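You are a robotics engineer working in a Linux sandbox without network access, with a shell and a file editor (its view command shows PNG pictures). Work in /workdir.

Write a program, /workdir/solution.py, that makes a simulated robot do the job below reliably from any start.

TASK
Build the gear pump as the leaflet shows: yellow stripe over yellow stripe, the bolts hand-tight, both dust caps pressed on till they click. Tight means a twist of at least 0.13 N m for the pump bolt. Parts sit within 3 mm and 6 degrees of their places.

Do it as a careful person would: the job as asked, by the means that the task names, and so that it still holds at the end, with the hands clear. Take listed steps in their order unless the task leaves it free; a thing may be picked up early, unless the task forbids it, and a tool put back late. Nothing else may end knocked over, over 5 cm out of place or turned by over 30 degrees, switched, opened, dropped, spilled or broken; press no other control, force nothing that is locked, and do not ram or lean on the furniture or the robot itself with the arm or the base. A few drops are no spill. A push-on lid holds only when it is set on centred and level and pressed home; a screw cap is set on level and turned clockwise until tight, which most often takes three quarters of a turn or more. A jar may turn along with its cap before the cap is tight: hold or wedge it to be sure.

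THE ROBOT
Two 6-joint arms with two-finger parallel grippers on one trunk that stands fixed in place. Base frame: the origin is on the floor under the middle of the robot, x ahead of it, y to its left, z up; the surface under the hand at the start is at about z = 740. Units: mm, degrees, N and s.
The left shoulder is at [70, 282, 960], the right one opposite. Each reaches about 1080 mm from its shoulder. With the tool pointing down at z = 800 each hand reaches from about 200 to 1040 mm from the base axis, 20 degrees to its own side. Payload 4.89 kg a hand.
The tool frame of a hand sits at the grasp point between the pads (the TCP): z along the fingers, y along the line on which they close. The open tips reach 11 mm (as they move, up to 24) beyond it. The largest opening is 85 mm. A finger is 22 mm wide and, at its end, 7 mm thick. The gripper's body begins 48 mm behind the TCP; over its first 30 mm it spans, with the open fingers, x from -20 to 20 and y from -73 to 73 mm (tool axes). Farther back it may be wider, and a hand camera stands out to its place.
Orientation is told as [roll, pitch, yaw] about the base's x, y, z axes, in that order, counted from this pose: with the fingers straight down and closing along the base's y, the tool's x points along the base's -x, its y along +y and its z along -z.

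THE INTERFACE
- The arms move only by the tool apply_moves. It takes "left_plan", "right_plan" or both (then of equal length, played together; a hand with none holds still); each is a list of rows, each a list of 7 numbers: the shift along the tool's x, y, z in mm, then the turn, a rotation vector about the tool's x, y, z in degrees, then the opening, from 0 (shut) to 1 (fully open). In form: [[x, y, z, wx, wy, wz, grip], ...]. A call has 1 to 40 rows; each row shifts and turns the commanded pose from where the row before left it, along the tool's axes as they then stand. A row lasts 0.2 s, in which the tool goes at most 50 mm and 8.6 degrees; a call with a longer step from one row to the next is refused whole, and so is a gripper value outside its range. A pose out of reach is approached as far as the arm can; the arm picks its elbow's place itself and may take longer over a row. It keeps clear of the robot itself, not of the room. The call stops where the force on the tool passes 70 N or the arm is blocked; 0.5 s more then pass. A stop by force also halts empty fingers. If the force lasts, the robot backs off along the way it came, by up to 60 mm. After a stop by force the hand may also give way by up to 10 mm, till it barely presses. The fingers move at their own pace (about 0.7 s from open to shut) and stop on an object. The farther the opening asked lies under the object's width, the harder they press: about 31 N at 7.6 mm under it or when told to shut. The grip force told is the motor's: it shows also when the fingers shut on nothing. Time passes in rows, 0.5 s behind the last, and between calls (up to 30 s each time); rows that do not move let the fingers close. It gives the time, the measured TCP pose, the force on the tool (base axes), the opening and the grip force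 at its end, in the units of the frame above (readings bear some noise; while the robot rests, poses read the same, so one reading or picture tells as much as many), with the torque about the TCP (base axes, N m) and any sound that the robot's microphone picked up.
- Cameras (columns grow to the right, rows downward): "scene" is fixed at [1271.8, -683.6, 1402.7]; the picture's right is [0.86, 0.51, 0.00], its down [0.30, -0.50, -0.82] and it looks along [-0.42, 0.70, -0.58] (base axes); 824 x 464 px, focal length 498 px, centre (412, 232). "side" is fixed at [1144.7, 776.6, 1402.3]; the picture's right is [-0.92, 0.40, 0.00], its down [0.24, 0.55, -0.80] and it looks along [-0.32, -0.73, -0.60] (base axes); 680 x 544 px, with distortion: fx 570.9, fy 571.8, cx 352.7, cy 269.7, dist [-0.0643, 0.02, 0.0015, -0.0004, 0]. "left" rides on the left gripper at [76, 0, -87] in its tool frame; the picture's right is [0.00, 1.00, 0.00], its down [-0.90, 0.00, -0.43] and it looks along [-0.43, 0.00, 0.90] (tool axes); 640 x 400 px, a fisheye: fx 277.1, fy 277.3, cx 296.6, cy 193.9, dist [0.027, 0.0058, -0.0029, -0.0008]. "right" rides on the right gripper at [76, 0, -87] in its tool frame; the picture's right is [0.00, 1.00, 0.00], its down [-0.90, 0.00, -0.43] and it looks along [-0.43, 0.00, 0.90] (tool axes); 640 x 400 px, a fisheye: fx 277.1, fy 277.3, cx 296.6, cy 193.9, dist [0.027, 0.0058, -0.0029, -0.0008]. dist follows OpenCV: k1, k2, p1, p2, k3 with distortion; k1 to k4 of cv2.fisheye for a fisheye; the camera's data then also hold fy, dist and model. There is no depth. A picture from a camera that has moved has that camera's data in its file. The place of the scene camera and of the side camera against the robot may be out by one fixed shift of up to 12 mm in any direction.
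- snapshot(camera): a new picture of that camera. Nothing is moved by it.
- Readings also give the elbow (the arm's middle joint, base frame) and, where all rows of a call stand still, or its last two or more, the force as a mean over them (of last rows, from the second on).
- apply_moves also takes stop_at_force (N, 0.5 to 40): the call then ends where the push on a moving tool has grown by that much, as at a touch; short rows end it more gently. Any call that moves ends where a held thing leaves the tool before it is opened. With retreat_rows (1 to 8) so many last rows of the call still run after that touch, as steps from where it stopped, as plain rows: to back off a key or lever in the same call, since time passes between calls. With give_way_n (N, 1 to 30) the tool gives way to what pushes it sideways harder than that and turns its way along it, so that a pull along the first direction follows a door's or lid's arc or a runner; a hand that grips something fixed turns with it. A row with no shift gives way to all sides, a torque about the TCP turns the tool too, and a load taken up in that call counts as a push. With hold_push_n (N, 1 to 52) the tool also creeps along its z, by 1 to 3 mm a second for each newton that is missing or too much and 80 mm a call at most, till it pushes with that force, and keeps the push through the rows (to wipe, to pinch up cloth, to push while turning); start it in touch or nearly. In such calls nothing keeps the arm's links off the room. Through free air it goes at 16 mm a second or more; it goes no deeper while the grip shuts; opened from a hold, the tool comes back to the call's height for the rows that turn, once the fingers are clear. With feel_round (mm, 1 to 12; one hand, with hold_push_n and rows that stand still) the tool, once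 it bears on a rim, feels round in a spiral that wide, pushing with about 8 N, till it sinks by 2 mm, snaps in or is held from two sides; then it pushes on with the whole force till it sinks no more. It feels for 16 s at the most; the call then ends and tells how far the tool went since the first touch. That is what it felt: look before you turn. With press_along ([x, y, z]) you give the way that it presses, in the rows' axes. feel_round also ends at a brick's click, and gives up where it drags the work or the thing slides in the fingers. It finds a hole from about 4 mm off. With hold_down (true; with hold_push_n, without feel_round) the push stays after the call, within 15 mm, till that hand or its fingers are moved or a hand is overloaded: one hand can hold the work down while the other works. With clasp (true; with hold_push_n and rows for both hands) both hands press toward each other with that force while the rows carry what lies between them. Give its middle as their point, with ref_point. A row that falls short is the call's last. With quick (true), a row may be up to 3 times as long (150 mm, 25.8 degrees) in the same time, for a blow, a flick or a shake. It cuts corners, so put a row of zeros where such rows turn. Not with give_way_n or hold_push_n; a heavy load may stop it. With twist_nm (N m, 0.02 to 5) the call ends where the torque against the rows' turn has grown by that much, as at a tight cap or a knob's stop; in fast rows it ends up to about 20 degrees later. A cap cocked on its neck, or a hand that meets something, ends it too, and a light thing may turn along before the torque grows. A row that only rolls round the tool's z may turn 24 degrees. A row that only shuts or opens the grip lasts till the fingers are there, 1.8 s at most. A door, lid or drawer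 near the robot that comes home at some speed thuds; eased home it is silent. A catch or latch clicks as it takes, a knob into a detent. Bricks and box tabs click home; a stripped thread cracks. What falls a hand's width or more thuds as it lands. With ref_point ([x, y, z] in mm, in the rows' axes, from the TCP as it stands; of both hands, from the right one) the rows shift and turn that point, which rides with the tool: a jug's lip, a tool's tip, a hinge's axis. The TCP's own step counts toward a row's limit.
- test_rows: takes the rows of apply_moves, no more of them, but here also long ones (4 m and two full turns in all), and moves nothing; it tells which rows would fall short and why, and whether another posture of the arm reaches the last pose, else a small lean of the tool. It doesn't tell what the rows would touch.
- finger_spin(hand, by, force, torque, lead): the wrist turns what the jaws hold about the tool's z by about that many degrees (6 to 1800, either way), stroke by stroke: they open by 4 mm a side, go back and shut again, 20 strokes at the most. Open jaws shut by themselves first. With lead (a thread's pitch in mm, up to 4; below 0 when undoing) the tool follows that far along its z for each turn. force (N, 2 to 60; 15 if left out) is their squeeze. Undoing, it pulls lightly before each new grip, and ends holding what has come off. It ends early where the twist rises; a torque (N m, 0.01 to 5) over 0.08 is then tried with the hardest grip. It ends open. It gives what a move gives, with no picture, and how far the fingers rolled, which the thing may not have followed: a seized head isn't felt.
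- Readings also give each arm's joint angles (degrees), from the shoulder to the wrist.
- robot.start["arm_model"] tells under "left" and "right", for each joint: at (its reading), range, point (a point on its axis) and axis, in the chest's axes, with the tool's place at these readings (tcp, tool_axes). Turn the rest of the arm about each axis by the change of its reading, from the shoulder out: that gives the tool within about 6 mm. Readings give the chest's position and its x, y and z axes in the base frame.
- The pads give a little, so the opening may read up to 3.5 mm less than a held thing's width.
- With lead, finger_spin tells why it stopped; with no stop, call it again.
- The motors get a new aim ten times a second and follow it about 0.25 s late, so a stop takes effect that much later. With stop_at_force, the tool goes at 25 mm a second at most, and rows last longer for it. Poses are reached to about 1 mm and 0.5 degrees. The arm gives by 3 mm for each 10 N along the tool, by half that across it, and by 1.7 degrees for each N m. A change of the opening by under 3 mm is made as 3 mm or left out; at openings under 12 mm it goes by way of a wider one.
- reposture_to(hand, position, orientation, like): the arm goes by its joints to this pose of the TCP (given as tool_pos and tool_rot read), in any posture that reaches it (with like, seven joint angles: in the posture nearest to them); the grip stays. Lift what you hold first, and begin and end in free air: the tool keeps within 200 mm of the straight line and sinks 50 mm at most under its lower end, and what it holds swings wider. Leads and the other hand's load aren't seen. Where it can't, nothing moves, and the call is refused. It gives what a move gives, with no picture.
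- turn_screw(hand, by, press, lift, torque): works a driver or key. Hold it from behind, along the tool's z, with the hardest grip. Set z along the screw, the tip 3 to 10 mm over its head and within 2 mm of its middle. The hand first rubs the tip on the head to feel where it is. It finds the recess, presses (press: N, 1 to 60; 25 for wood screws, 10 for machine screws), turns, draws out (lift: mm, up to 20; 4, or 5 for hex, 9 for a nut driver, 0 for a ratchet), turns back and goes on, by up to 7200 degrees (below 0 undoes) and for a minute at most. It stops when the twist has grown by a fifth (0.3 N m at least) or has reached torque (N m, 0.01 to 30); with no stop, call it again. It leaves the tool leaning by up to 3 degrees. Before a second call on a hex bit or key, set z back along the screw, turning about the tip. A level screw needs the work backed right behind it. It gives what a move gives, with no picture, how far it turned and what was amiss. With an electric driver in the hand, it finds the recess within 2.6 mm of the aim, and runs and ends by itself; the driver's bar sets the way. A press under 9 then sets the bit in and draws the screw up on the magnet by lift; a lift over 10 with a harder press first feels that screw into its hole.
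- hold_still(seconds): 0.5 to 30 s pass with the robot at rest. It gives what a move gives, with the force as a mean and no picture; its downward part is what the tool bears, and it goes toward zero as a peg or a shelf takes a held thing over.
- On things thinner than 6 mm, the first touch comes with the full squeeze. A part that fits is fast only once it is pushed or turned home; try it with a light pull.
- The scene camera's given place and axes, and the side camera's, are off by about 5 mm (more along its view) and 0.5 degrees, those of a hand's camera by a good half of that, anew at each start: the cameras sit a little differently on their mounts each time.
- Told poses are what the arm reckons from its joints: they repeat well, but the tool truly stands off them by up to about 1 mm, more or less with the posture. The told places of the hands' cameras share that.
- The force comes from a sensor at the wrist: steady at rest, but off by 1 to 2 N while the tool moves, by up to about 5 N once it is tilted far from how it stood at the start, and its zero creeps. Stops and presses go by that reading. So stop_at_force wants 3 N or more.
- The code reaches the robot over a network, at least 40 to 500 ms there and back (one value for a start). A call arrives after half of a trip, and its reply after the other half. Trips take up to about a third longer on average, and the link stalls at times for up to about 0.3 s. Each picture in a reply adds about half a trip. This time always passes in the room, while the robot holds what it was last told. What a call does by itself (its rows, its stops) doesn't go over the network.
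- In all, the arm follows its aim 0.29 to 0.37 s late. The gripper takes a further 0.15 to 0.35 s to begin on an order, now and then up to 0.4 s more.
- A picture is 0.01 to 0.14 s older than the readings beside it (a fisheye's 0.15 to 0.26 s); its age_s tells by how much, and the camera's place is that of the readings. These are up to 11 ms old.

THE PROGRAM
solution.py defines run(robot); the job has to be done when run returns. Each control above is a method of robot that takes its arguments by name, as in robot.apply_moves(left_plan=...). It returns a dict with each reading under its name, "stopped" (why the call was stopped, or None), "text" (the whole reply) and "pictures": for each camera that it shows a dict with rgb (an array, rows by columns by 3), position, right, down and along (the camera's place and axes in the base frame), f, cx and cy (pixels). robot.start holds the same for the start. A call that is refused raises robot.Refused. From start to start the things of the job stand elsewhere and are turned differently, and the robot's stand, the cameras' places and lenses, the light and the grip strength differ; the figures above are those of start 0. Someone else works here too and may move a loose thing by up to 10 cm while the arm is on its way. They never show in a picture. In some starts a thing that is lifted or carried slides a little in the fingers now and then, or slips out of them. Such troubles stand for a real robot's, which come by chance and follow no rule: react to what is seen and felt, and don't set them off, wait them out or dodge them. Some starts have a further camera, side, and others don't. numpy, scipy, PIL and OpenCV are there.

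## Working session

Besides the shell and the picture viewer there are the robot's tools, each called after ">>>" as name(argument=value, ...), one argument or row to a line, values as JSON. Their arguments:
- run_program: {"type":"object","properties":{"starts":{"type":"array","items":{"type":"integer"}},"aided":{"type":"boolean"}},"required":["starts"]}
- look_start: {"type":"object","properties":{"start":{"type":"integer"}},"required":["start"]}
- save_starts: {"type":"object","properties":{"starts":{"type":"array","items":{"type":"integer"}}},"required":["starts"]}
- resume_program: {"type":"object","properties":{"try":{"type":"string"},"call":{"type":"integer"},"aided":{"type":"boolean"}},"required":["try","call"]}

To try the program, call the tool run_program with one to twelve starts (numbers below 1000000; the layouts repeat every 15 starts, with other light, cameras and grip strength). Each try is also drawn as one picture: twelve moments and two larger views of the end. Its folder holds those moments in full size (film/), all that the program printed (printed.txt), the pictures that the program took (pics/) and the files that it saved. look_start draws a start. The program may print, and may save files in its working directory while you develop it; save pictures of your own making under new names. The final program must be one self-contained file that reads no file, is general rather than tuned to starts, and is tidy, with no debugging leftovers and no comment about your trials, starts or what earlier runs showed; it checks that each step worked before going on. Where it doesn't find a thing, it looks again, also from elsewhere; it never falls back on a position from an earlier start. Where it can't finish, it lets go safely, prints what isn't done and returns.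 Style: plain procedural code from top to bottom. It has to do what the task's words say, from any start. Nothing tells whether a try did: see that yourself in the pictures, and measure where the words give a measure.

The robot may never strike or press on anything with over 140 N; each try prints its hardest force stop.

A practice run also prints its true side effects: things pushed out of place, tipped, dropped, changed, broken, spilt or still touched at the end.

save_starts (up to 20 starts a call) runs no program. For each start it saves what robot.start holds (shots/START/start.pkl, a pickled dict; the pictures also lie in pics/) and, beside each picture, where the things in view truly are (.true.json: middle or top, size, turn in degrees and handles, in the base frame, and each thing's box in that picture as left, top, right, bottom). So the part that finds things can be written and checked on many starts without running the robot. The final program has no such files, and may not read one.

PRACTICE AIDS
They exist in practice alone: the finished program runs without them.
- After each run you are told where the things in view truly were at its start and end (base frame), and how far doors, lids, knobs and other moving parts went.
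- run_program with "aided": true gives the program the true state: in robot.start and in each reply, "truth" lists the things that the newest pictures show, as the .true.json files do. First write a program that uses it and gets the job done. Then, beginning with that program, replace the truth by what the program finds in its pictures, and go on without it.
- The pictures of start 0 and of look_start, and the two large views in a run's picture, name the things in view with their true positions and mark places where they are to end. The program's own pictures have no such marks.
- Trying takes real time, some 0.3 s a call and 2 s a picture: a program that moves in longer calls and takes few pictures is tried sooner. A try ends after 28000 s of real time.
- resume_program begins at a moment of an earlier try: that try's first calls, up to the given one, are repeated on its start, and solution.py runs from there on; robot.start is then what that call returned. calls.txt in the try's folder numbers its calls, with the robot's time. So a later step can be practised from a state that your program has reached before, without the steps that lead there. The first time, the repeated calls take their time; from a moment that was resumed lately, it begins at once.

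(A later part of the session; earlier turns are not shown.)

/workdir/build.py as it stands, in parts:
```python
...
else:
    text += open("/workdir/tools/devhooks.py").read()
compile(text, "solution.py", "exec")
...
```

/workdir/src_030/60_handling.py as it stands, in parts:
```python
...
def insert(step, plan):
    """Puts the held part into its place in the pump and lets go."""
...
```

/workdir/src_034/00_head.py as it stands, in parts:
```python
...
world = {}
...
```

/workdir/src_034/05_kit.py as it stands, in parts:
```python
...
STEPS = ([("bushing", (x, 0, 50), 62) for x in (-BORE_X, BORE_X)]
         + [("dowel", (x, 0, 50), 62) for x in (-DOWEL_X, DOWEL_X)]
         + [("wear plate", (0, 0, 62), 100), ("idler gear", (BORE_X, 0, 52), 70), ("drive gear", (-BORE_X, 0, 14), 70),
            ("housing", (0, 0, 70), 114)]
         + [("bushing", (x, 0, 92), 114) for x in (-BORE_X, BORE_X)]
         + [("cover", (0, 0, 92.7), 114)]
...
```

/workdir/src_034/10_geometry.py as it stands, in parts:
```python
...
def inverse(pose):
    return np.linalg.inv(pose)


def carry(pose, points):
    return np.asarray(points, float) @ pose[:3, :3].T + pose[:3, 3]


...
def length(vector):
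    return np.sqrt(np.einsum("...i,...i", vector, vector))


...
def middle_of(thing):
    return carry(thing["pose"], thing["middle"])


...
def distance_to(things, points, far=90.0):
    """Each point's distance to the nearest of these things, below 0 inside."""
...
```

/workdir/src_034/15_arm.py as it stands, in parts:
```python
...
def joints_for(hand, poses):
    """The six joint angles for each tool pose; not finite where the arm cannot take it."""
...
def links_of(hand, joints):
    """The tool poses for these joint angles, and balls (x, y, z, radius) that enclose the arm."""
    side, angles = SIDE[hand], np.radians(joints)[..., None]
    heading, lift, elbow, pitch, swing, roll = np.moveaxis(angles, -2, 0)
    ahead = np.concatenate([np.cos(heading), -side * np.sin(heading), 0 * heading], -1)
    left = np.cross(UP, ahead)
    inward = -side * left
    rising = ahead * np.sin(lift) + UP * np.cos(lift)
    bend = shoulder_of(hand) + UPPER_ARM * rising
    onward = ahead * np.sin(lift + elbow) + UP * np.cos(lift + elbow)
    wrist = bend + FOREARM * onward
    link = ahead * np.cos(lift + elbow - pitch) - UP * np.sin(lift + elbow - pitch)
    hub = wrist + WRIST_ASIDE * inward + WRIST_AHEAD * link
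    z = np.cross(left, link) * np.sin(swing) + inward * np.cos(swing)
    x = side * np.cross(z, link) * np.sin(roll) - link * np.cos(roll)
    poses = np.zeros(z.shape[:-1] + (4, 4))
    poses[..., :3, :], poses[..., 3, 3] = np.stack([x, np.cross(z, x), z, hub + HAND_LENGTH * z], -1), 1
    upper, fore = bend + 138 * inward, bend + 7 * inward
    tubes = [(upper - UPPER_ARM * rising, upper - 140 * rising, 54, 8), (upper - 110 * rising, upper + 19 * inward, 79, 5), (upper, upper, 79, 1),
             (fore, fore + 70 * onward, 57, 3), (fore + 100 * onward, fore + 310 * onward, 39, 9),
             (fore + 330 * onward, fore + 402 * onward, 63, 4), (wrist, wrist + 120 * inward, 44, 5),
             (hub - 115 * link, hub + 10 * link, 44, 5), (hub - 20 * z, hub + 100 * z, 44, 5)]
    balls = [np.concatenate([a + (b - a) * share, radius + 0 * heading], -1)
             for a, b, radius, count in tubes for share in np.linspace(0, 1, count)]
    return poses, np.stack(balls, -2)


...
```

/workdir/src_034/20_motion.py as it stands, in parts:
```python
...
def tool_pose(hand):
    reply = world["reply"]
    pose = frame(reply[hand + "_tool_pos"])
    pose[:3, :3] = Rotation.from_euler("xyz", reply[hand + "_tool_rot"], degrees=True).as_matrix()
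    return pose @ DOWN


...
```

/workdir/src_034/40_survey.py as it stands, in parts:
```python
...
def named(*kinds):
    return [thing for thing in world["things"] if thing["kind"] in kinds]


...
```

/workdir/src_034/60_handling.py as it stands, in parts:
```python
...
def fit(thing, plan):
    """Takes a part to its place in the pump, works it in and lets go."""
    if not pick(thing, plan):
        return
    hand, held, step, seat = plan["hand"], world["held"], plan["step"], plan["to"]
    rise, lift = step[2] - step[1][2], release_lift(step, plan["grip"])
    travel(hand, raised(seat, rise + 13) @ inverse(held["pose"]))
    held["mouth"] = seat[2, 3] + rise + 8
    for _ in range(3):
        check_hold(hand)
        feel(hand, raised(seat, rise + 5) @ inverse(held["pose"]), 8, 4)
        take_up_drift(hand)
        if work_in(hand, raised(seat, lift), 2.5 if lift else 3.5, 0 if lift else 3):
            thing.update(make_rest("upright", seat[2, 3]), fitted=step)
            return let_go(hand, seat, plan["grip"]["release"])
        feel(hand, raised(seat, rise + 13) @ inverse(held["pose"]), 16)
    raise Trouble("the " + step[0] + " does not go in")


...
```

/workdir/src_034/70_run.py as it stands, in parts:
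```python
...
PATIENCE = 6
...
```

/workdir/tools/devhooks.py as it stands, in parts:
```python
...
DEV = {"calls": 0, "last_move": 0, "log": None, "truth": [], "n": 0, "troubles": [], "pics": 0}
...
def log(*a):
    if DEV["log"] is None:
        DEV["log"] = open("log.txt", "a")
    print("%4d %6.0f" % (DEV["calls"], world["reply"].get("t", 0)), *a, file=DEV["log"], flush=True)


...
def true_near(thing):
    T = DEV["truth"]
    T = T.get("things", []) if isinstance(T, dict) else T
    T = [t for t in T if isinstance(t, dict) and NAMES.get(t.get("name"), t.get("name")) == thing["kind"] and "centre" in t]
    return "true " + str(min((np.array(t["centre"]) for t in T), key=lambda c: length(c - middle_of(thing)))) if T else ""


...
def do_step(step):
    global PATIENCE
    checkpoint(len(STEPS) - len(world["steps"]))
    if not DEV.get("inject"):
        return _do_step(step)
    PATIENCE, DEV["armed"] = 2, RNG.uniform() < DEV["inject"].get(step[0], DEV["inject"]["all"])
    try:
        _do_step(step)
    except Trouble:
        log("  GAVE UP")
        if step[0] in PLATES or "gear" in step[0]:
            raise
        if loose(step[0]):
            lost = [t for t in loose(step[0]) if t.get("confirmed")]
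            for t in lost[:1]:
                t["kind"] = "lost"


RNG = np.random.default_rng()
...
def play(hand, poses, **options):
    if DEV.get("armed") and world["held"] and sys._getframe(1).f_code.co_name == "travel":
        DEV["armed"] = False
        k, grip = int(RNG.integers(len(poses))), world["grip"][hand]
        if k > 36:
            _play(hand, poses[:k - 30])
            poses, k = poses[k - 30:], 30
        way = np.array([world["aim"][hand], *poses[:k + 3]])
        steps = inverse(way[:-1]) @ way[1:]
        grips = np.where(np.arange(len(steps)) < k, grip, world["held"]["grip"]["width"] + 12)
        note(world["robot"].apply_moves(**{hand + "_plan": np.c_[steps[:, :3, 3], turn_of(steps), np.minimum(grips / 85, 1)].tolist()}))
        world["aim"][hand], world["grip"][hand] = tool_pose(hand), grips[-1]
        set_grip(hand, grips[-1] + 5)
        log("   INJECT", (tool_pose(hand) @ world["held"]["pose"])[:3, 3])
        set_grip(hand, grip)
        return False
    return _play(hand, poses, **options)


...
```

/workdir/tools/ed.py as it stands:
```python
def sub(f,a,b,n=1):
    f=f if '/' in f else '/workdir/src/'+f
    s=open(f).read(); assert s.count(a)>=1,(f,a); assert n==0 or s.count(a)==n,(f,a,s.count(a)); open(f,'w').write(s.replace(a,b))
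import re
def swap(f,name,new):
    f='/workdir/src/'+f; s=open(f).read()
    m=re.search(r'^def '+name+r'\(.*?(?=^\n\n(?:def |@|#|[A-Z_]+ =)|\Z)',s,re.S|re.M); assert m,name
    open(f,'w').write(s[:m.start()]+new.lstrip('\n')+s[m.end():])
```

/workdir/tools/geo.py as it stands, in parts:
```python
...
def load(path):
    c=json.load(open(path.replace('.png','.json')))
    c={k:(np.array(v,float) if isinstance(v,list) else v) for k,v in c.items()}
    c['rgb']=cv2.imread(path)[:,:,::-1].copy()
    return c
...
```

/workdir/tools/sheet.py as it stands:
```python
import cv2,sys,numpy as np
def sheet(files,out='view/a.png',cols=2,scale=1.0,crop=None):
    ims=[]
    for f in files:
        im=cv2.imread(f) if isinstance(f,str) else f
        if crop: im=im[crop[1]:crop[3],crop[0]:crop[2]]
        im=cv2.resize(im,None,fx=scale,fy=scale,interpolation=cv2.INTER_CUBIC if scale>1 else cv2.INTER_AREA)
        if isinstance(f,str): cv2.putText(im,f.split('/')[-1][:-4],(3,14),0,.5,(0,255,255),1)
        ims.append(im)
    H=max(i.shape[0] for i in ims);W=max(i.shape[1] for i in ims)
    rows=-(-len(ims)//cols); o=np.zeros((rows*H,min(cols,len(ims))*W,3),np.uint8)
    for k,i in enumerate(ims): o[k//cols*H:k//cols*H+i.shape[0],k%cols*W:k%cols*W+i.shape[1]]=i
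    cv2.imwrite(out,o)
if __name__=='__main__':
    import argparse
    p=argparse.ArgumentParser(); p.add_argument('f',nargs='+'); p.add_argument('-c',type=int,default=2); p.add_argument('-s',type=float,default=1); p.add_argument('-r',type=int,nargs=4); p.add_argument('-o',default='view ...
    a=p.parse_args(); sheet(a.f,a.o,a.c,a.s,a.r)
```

```bash
cd /workdir && grep -v "  guess" runs/034_start83/log.txt | awk '$1>=695' | cut -c1-200 | grep -v "!!" | head -75
```

```text
 696   2124    close in 55.0 upright [879.89  48.96 749.  ] moved 0.3 0.0 true [879.  49. 749.]
 699   2130    close in 22 upright [880.04  48.63 749.  ] moved 0.6 0.0 true [879.  49. 749.]
 701   2135    gripped 22.7 [-0.1  1.1  0.6]
 703   2136    fit gripped [-0.17 -0.41 -0.12] share 0.79
 703   2136    slip [-0.18 -0.85  0.32] [-0.04  0.1  -0.08]
 708   2152    in hand [ 0.02  0.01  0.01  0.01 -0.06] 0.54 wide [-2.93  1.17 -0.06 -0.07 -0.04] 0.95 width 22.7
 708   2152    true in hand: world [-0.43  0.02  0.24] tool [-0.17 -0.19 -0.42] tilt 0 
 711   2160    felt left 4.0 force [0.8 0.4 0.9] moment [-0.15  0.1  -0.05] off [0.33 0.33] stopped in row 12 (left hand): the force on the tool changed by as much as was asked; the commanded pose now
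 712   2165    feel_round [1.13 0.43 7.08] {'stopped': 'stopped in row 2 (left hand): it sank and bears again, or is held from two sides; the commanded pose is now the measured one', 't': 2165.3, 'the
 715   2170    felt left 3.9 force [0.2 0.2 0.9] moment [-0.1   0.11 -0.04] off [0.63 0.33] stopped in row 6 (left hand): the force on the tool changed by as much as was asked; the commanded pose now 
 716   2174    circle [0.63 0.23 6.88] [1.2 1.2 0.7]
 718   2177    felt left 3.9 force [0.  0.6 1.2] moment [-0.16  0.06 -0.1 ] off [0.53 0.13] stopped in row 5 (left hand): the force on the tool changed by as much as was asked; the commanded pose now 
 719   2183    feel_round [-0.17  0.63  6.78] {'stopped': 'stopped in row 2 (left hand): it sank and bears again, or is held from two sides; the commanded pose is now the measured one', 't': 2183.3, '
 722   2188    felt left 3.9 force [0.6 0.3 0.5] moment [-0.12  0.11 -0.06] off [0.23 0.23] stopped in row 6 (left hand): the force on the tool changed by as much as was asked; the commanded pose now 
 723   2192    circle [ 0.43 -0.07  6.88] [2.3 1.6 0.7]
 725   2195    felt left 4.0 force [ 0.5 -0.2  0.8] moment [-0.07  0.09 -0.01] off [ 0.15 -0.33] stopped in row 4 (left hand): the force on the tool changed by as much as was asked; the commanded pose
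 726   2199    circle [ 0.15 -0.43  6.88] [0.8 1.  0.5]
 728   2202    felt left 3.9 force [0.3 0.6 0.4] moment [-0.14  0.08 -0.05] off [ 0.02 -0.5 ] stopped in row 4 (left hand): the force on the tool changed by as much as was asked; the commanded pose no
 729   2206    circle [-0.28 -0.    6.98] [1.  0.4 0.2]
 732   2210    in hand [ 0.01 -0.06 -0.04  0.01 -0.04] 0.68 wide [-1.15 -0.19 -0.5  -0.04 -0.05] 0.90 width 22.7
 732   2210    true in hand: world [-1.   -0.85 -3.56] tool [-3.11  0.39  2.15] tilt 0 SLID
 735   2217    felt left 5.4 force [-0.1  0.3  1.4] moment [-0.2   0.12 -0.08] off [0.32 0.36] stopped in row 12 (left hand): the force on the tool changed by as much as was asked; the commanded pose 
 736   2223    feel_round [0.82 0.16 8.43] {'stopped': 'stopped in row 2 (left hand): it sank and bears again, or is held from two sides; the commanded pose is now the measured one', 't': 2222.7, 'the
 739   2227    felt left 5.5 force [-0.6  0.2  0.6] moment [-0.18  0.08 -0.09] off [ 0.62 -0.04] stopped in row 5 (left hand): the force on the tool changed by as much as was asked; the commanded pose
 740   2231    circle [ 0.52 -0.04  8.53] [-0.4  0.4  0.6]
 742   2234    felt left 5.4 force [-0.4  0.4  0.6] moment [-0.14  0.12 -0.06] off [ 0.39 -0.1 ] stopped in row 5 (left hand): the force on the tool changed by as much as was asked; the commanded pose
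 743   2240    feel_round [-0.31  0.5   8.23] {'stopped': 'stopped in row 2 (left hand): it sank and bears again, or is held from two sides; the commanded pose is now the measured one', 't': 2240.0, '
 746   2245    felt left 5.2 force [-0.2  0.4  0.9] moment [-0.2   0.05 -0.12] off [-0.01  0.4 ] stopped in row 6 (left hand): the force on the tool changed by as much as was asked; the commanded pose
 747   2249    circle [0.19 0.6  8.23] [-0.1  0.4  0.9]
 749   2252    felt left 5.2 force [-0.4  0.2  1.2] moment [-0.17  0.1  -0.08] off [0.11 0.33] stopped in row 5 (left hand): the force on the tool changed by as much as was asked; the commanded pose n
 750   2256    circle [0.21 0.53 8.23] [-0.2  0.3  0.8]
 752   2259    felt left 5.2 force [-0.7  0.3  1.1] moment [-0.19  0.07 -0.12] off [0.14 0.28] stopped in row 5 (left hand): the force on the tool changed by as much as was asked; the commanded pose n
 753   2263    circle [0.04 0.38 8.23] [0.7 0.1 0.3]
 756   2267    in hand [-0.03  0.01  0.   -0.01 -0.09] 0.86 wide [-0.54  0.11 -0.08 -0.06 -0.09] 0.90 width 22.7
 756   2267    true in hand: world [-0.28  0.11 -5.02] tool [-3.12 -0.2   3.94] tilt 0 SLID
 759   2274    felt left 5.3 force [-0.2  0.5  1.3] moment [-0.22  0.11 -0.12] off [0.13 0.27] stopped in row 12 (left hand): the force on the tool changed by as much as was asked; the commanded pose 
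 760   2279    feel_round [0.93 0.27 8.16] {'stopped': 'stopped in row 2 (left hand): it sank and bears again, or is held from two sides; the commanded pose is now the measured one', 't': 2279.0, 'the
 763   2284    felt left 5.3 force [-0.1  0.2  0.4] moment [-0.16  0.08 -0.08] off [ 0.53 -0.03] stopped in row 6 (left hand): the force on the tool changed by as much as was asked; the commanded pose
 764   2288    circle [ 0.43 -0.03  8.26] [-0.5  0.1  0.8]
 766   2291    felt left 5.3 force [0.2 0.7 0.5] moment [-0.15  0.09 -0.1 ] off [ 0.12 -0.05] stopped in row 5 (left hand): the force on the tool changed by as much as was asked; the commanded pose no
 767   2297    feel_round [-0.28  0.65  8.16] {'stopped': 'stopped in row 2 (left hand): it sank and bears again, or is held from two sides; the commanded pose is now the measured one', 't': 2296.8, '
 770   2302    felt left 5.2 force [-0.2  0.1  1.2] moment [-0.18  0.09 -0.1 ] off [0.02 0.35] stopped in row 7 (left hand): the force on the tool changed by as much as was asked; the commanded pose n
 771   2306    circle [0.12 0.35 8.26] [0.8 0.5 0.9]
 773   2309    felt left 5.3 force [-0.1 -0.1  1. ] moment [-0.14  0.07 -0.07] off [-0.02  0.27] stopped in row 4 (left hand): the force on the tool changed by as much as was asked; the commanded pose
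 774   2313    circle [-0.02  0.27  8.26] [0.3 0.  1. ]
 776   2316    felt left 5.2 force [0.3 0.  0.8] moment [-0.14  0.07 -0.09] off [-0.07  0.17] stopped in row 5 (left hand): the force on the tool changed by as much as was asked; the commanded pose no
 777   2320    circle [-0.07  0.07  8.26] [0.6 0.8 0.8]
 778   2322   TROUBLE the blue cap does not go in @ place_part>move_part>fit
 783   2340    felt left 4.9 force [0.3 0.3 1.3] moment [-0.11  0.09 -0.07] off [-0.08 -0.29] stopped in row 8 (left hand): the force on the tool changed by as much as was asked; the commanded pose no
 804   2381    found blue cap upright 740.0 [880.21  49.06 749.  ] axis [0. 0. 1.] merit 0.59 share 0.85 False true [880.  49. 749.]
 804   2381   plan blue cap [880.21  49.06 749.  ] upright fit left tilt 20 cost 3.4  [845.57 -99.1  861.39]
 807   2387    close in 55.0 upright [879.93  49.12 749.  ] moved 0.3 0.0 true [880.  49. 749.]
 810   2392    close in 22 upright [880.11  49.36 749.  ] moved 0.3 0.0 true [880.  49. 749.]
 812   2397    gripped 22.7 [0.7 0.9 0.2]
 814   2398    fit gripped [ 0.1  -0.08 -0.04] share 0.97
 814   2398    slip [ 0.05 -0.34  0.45] [-0.27 -0.1  -0.19]
 818   2408    in hand [ 0.03 -0.    0.    0.05 -0.03] 0.89 wide [-0.01 -0.1   0.03  1.29 -0.04] 1.00 width 22.7
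 818   2408    true in hand: world [0.45 0.37 0.47] tool [-0.42  0.51 -0.35] tilt 0 
 821   2414    felt left 10.5 force [-0.1  0.2 -0.7] moment [-0.2   0.12 -0.11] off [-0.06 -0.23] stopped in row 9 (left hand): the force on the tool changed by as much as was asked; the commanded pos
 822   2421    feel_round [-1.16  0.47  3.17] {'stopped': 'stopped in row 2 (left hand): it sank and bears again, or is held from two sides; the commanded pose is now the measured one', 't': 2421.0, '
 827   2440    touch right over -0.3
 828   2443    pressed 25 -1.5608511505503202 [-0.7 -0.9  4.6] snap
 830   2451 END 0 left; pics 145 cpu 152
```

```bash
cd /workdir && grep -v "  guess" runs/034_start77/log.txt | awk '$1>=315 && $1<=370' | cut -c1-200; echo; grep -v "  guess" runs/034_start80/log.txt | awk '$1>=175 && $1<=225' | cut -c1-200; echo;  grep -v "  guess" runs/034_start76/log.txt | awk '$1>=700 && $1<=715' | cut -c1-200
```

```text
 317    675    touch right over 0.4
 318    678 STEP 8 bushing cpu 64
 318    678   plan bushing [848.05  48.78 750.  ] upright fit left tilt 28 cost 1.7  [839.28 -85.93 832.56]
 322    692    close in 55.0 upright [848.18  48.02 750.  ] moved 0.8 0.0 true [848.  49. 750.]
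 325    696    close in 22 upright [848.18  48.02 750.  ] moved 0.8 0.0 true [852. 123. 750.]
 327    700    gripped 0.0 [1.  0.  1.4]
 348    734    found bushing upright 740.0 [852.46 121.8  750.  ] axis [-0. -0.  1.] merit 0.50 share 0.83 False true [852. 123. 750.]
 348    734   TROUBLE the fingers missed the bushing @ place_part>move_part>fit>pick
 349    736   plan bushing [852.46 121.8  750.  ] upright fit left tilt 28 cost 1.8  [839.28 -85.93 832.56]
 352    745    close in 55.0 upright [851.91 121.78 750.  ] moved 0.5 0.0 true [852. 123. 750.]
 355    749    close in 22 upright [851.98 121.46 750.  ] moved 0.6 0.0 true [852. 123. 750.]
 357    753    gripped 19.9 [1.2 0.2 0.6]
 359    754    fit gripped [0.5  0.05 0.27] share 0.83
 359    754    slip [0.37 0.07 0.  ] [ 0. -0. -0.]
 363    762    in hand [-0.03  0.   -0.   -0.01  0.08] 1.00 wide [-1.05  0.32 -0.13 -0.77  0.08] 1.00 width 19.9
 363    762    true in hand: world [ 0.68  2.89 -0.12] tool [-2.61 -0.67 -1.26] tilt 0 SLID
 366    769    felt left -0.5 force [0.1 0.3 4. ] moment [ 0.01  0.16 -0.05] off [ 0.3  -0.49] None

 179    397    found bolt lying 740.0 [1024.77   77.51  747.78] axis [-0.63  0.77  0.08] merit 0.53 share 0.82 False true [924. 164. 747.]
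 180    406 STEP 0 bushing cpu 58
 180    406   plan bushing [1045.21  178.24  750.  ] upright fit left tilt 28 cost 3.3  [840.19 115.3  789.79]
 183    410    close in 55.0 upright [1043.92  178.23  750.  ] moved 1.3 0.0 true [1045.  178.  750.]
 186    414    close in 22 upright [1043.92  178.23  750.  ] moved 1.3 0.0 true [1030.  241.  750.]
 188    418    gripped 0.0 [-2.1 -1.1  1.6]
 209    461    found bushing upright 740.0 [1029.47  241.15  750.  ] axis [-0.  0.  1.] merit 0.48 share 0.77 False true [1030.  241.  750.]
 209    461   TROUBLE the fingers missed the bushing @ place_part>move_part>fit>pick
 210    464   plan bushing [1029.47  241.15  750.  ] upright fit left tilt 20 cost 3.4  [840.19 115.3  789.79]
 213    467    close in 55.0 upright [1028.87  241.13  750.  ] moved 0.6 0.0 true [1030.  241.  750.]
 216    472    close in 22 upright [1029.84  241.36  750.  ] moved 0.4 0.0 true [1030.  241.  750.]
 218    476    gripped 19.7 [-1.6 -0.4  2.2]
 220    477    fit gripped [-0.  0.  0.] share 0.00
 220    477    slip [-0.12 -0.04 -0.1 ] [ 0.07 -0.2   0.18]
 224    485    in hand [-0.23 -0.03 -0.01 -0.    0.05] 0.81 wide [ 0.94 -1.69  0.85  0.69 -0.01] 0.86 width 19.7
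 224    485    true in hand: world [-0.65 -0.39 -0.28] tool [ 0.52 -0.61  0.12] tilt 0 

 700   1893 STEP 14 bolt cpu 157
 700   1893   plan bolt [646.58 270.96 747.78] lying fit right tilt 15 cost 4.0  [841.48 -41.82 802.7 ]
 704   1907    close in 55.0 lying [647.55 270.22 747.78] moved 1.5 0.5 true [647. 271. 747.]
 707   1912    close in 22 lying [647.67 270.1  747.78] moved 1.5 0.3 true [647. 271. 747.]
 708   1912    !! {'the right forearm leant on something, up to 4 N': ''}
 709   1915    !! {'the right forearm leant on something, up to 6 N': ''}
 709   1916    gripped 9.2 [ 1.2  0.  -0.1]
 711   1918    fit gripped [0.13 0.55 0.04] share 0.76
 711   1918    slip [ 0.61 -0.09 -0.79] [ 0.1  0.  -0. ]
 715   1931    in hand [-0.27 -0.02 -0.02 -0.04  0.04] 0.71 wide [-0.83 -0.43  0.58 -0.13  0.06] 0.70 width 9.2
 715   1931    true in hand: world [-0.78  0.71  0.16] tool [-0.31  0.94  0.4 ] tilt 0 
```

```bash
cd /workdir && cat > tools/room.py <<'E'
"""room.py RUN CALL: the modelled clearances at a recorded look"""
import sys; sys.path.insert(0,'/workdir/tools')
from dev import *
d=pickle.load(open('/workdir/runs/%s/s%04d.pkl'%(sys.argv[1],int(sys.argv[2])),'rb')); world.update(d['state'])
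h=d['hand']; J=joints_for(h,d['tool'][None]); print(h,d['tool'][:3,3],J)
P,arm=links_of(h,J); arm=arm[0]
for t in world['things']:
    r=distance_to([t],arm[:,:3],200.)-arm[:,3]
    if r.min()<25: print(t['kind'],'room %.1f'%r.min(),'ball',r.argmin(),arm[r.argmin()],'local',carry(inverse(t['pose']),arm[r.argmin(),:3]), middle_of(t))
E
python tools/room.py 034_start76 711; grep -h "leant" runs/03[0-4]*/log.txt | wc -l;  grep "leant" runs/03[0-4]*/log.txt | cut -c1-120; grep "slid \|SLIDE\|slide_leaflet" runs/034_start76/log.txt | cut -c1-200
```

```text
right [647.5 256.3 767. ] [[ 37.33  63.9   50.74 124.53  78.67 131.22]]
leaflet room 4.7 ball 35 [553.82 125.07 980.99  44.  ] local [142.55  91.1   50.2 ] [554.59 -17.49 877.  ]
3
runs/031_start45/log.txt: 546   1105    !! {'the left forearm leant on something, up to 28 N': ''}
runs/034_start76/log.txt: 708   1912    !! {'the right forearm leant on something, up to 4 N': ''}
runs/034_start76/log.txt: 709   1915    !! {'the right forearm leant on something, up to 6 N': ''}
```

```bash
cd /workdir && cat >> tools/room.py <<'E'
for t in named('leaflet'):
    r=distance_to([t],arm[:,:3],200.)-arm[:,3]
    for i in np.nonzero(r<30)[0]: print(i,'%.1f'%r[i],arm[i],carry(inverse(t['pose']),arm[i,:3]))
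    print(t['pose'])
E
python tools/room.py 034_start76 711; grep "map leaflet" runs/034_start76/log.txt; python tools/room.py 034_start76 707 | head -3; grep -B3 -A3 "leant" runs/031_start45/log.txt | cut -c1-200
```

```text
right [647.5 256.3 767. ] [[ 37.33  63.9   50.74 124.53  78.67 131.22]]
leaflet room 4.7 ball 35 [553.82 125.07 980.99  44.  ] local [142.55  91.1   50.2 ] [554.59 -17.49 877.  ]
20 24.4 [ 488.44  -84.49 1072.47   39.  ] [-67.6  202.04  40.99]
21 19.9 [ 507.42  -70.02 1061.53   39.  ] [-52.96 183.15  51.83]
22 23.3 [ 526.39  -55.56 1050.58   39.  ] [-38.32 164.25  62.68]
34 23.5 [574.06 122.9  983.57  44.  ] [140.57  83.2   69.04]
35 4.7 [553.82 125.07 980.99  44.  ] [142.55  91.1   50.2 ]
36 28.4 [578.3  143.74 986.36  44.  ] [161.44  83.59  73.94]
[[  0.01  -0.5    0.87 554.59]
 [  1.     0.    -0.01 -17.49]
 [  0.     0.87   0.5  877.  ]
 [  0.     0.     0.     1.  ]]
 104    185   map leaflet foot [545.6  -17.41 743.  ] 89 0.52
 104    185   map leaflet [554.59 -17.49 877.  ] 89 0.00
right [646.9 250.8 788.9] [[ 37.05  61.64  51.85 123.34  78.62 130.95]]
leaflet room 14.9 ball 35 [ 552.88  120.   1003.     44.  ] local [137.47 110.6   60.43] [554.59 -17.49 877.  ]
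35 14.9 [ 552.88  120.   1003.     44.  ] [137.47 110.6   60.43]
 423    857    INJECT [860.33 -14.89 822.59]
 424    859   TROUBLE the arm was stopped on its way @ place_part>move_part>fit>travel
 546   1105    !! apply_moves stopped: stopped in row 11 (left hand): the arm was blocked (forearm on something outside); the commanded pose is now the measured one heard: None 
 546   1105    !! {'the left forearm leant on something, up to 28 N': ''}
 546   1108   TROUBLE the arm was blocked @ place_part>search_everywhere>confirm>looks_at>travel>play>play
 623   1270   TROUBLE no free way for the arm @ place_part>search_everywhere>confirm>looks_at>travel
 723   1497   TROUBLE no drive gear is to be seen @ place_part
```

```bash
cd /workdir && python - <<'E'
import sys; sys.path.insert(0,'tools')
from ed import *
sub('15_arm.py','(hub - 115 * link, hub + 10 * link, 44, 5)','(hub - 118 * link, hub + 10 * link, 47, 5)')
sub('60_handling.py','2.5 if lift else 3.5, 0 if lift else 3)','2.5 if lift else 6, 0 if lift else 3)')
sub('/workdir/tools/devhooks.py','''    PATIENCE, DEV["armed"] = 2, RNG.uniform() < DEV["inject"].get(step[0], DEV["inject"]["all"])
''','''    PATIENCE, DEV["armed"] = 2, int(RNG.uniform() < DEV["inject"].get(step[0], DEV["inject"]["all"])) * DEV.get("again", 1)
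    if DEV.get("from"):
        DEV.setdefault("first", DEV["from"][RNG.integers(len(DEV["from"]))])
        DEV["armed"] *= STEPS.index(step) >= DEV["first"]
''')
sub('/workdir/tools/devhooks.py','''    if DEV.get("armed") and world["held"] and sys._getframe(1).f_code.co_name == "travel":
        DEV["armed"] = False
        k, grip = int(RNG.integers(len(poses))), world["grip"][hand]
''','''    if DEV.get("armed") and world["held"] and sys._getframe(1).f_code.co_name == "travel" and (not DEV.get("near") or sys._getframe(2).f_code.co_name == "fit"):
        DEV["armed"] -= 1
        world["troubles"] = []
        k, grip = int(RNG.integers(len(poses))), world["grip"][hand]
        if DEV.get("near"):
            k = int(RNG.choice(np.nonzero(length(((np.array(poses) @ world["held"]["pose"])[:, :2, 3] - world["pump"][hand][:2, 3])) < DEV["near"])[0]))
''')
sub('/workdir/tools/devhooks.py','''        log("   INJECT", (tool_pose(hand) @ world["held"]["pose"])[:3, 3])
''','''        log("   INJECT", (tool_pose(hand) @ world["held"]["pose"])[:3, 3], "pump", (inverse(world["pump"][hand]) @ tool_pose(hand) @ world["held"]["pose"])[:3, 3])
''')
sub('/workdir/tools/devhooks.py','''    return "true " + str(min((np.array(t["centre"]) for t in T), key=lambda c: length(c - middle_of(thing)))) if T else ""''','''    t = min(T, key=lambda t: length(np.array(t["centre"]) - middle_of(thing)), default=None)
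    return "true %s%s" % (np.array(t["centre"]), " tilt %s" % t["tilt"] if t["tilt"] else "") if t else ""''')
E
echo '{"inject":{"all":0,"wear plate":1,"housing":1,"cover":1},"again":3,"near":95,"from":[4,7,7,10,10],"stop":11}' > dev.json; python build.py
```

```text
2388 lines
```

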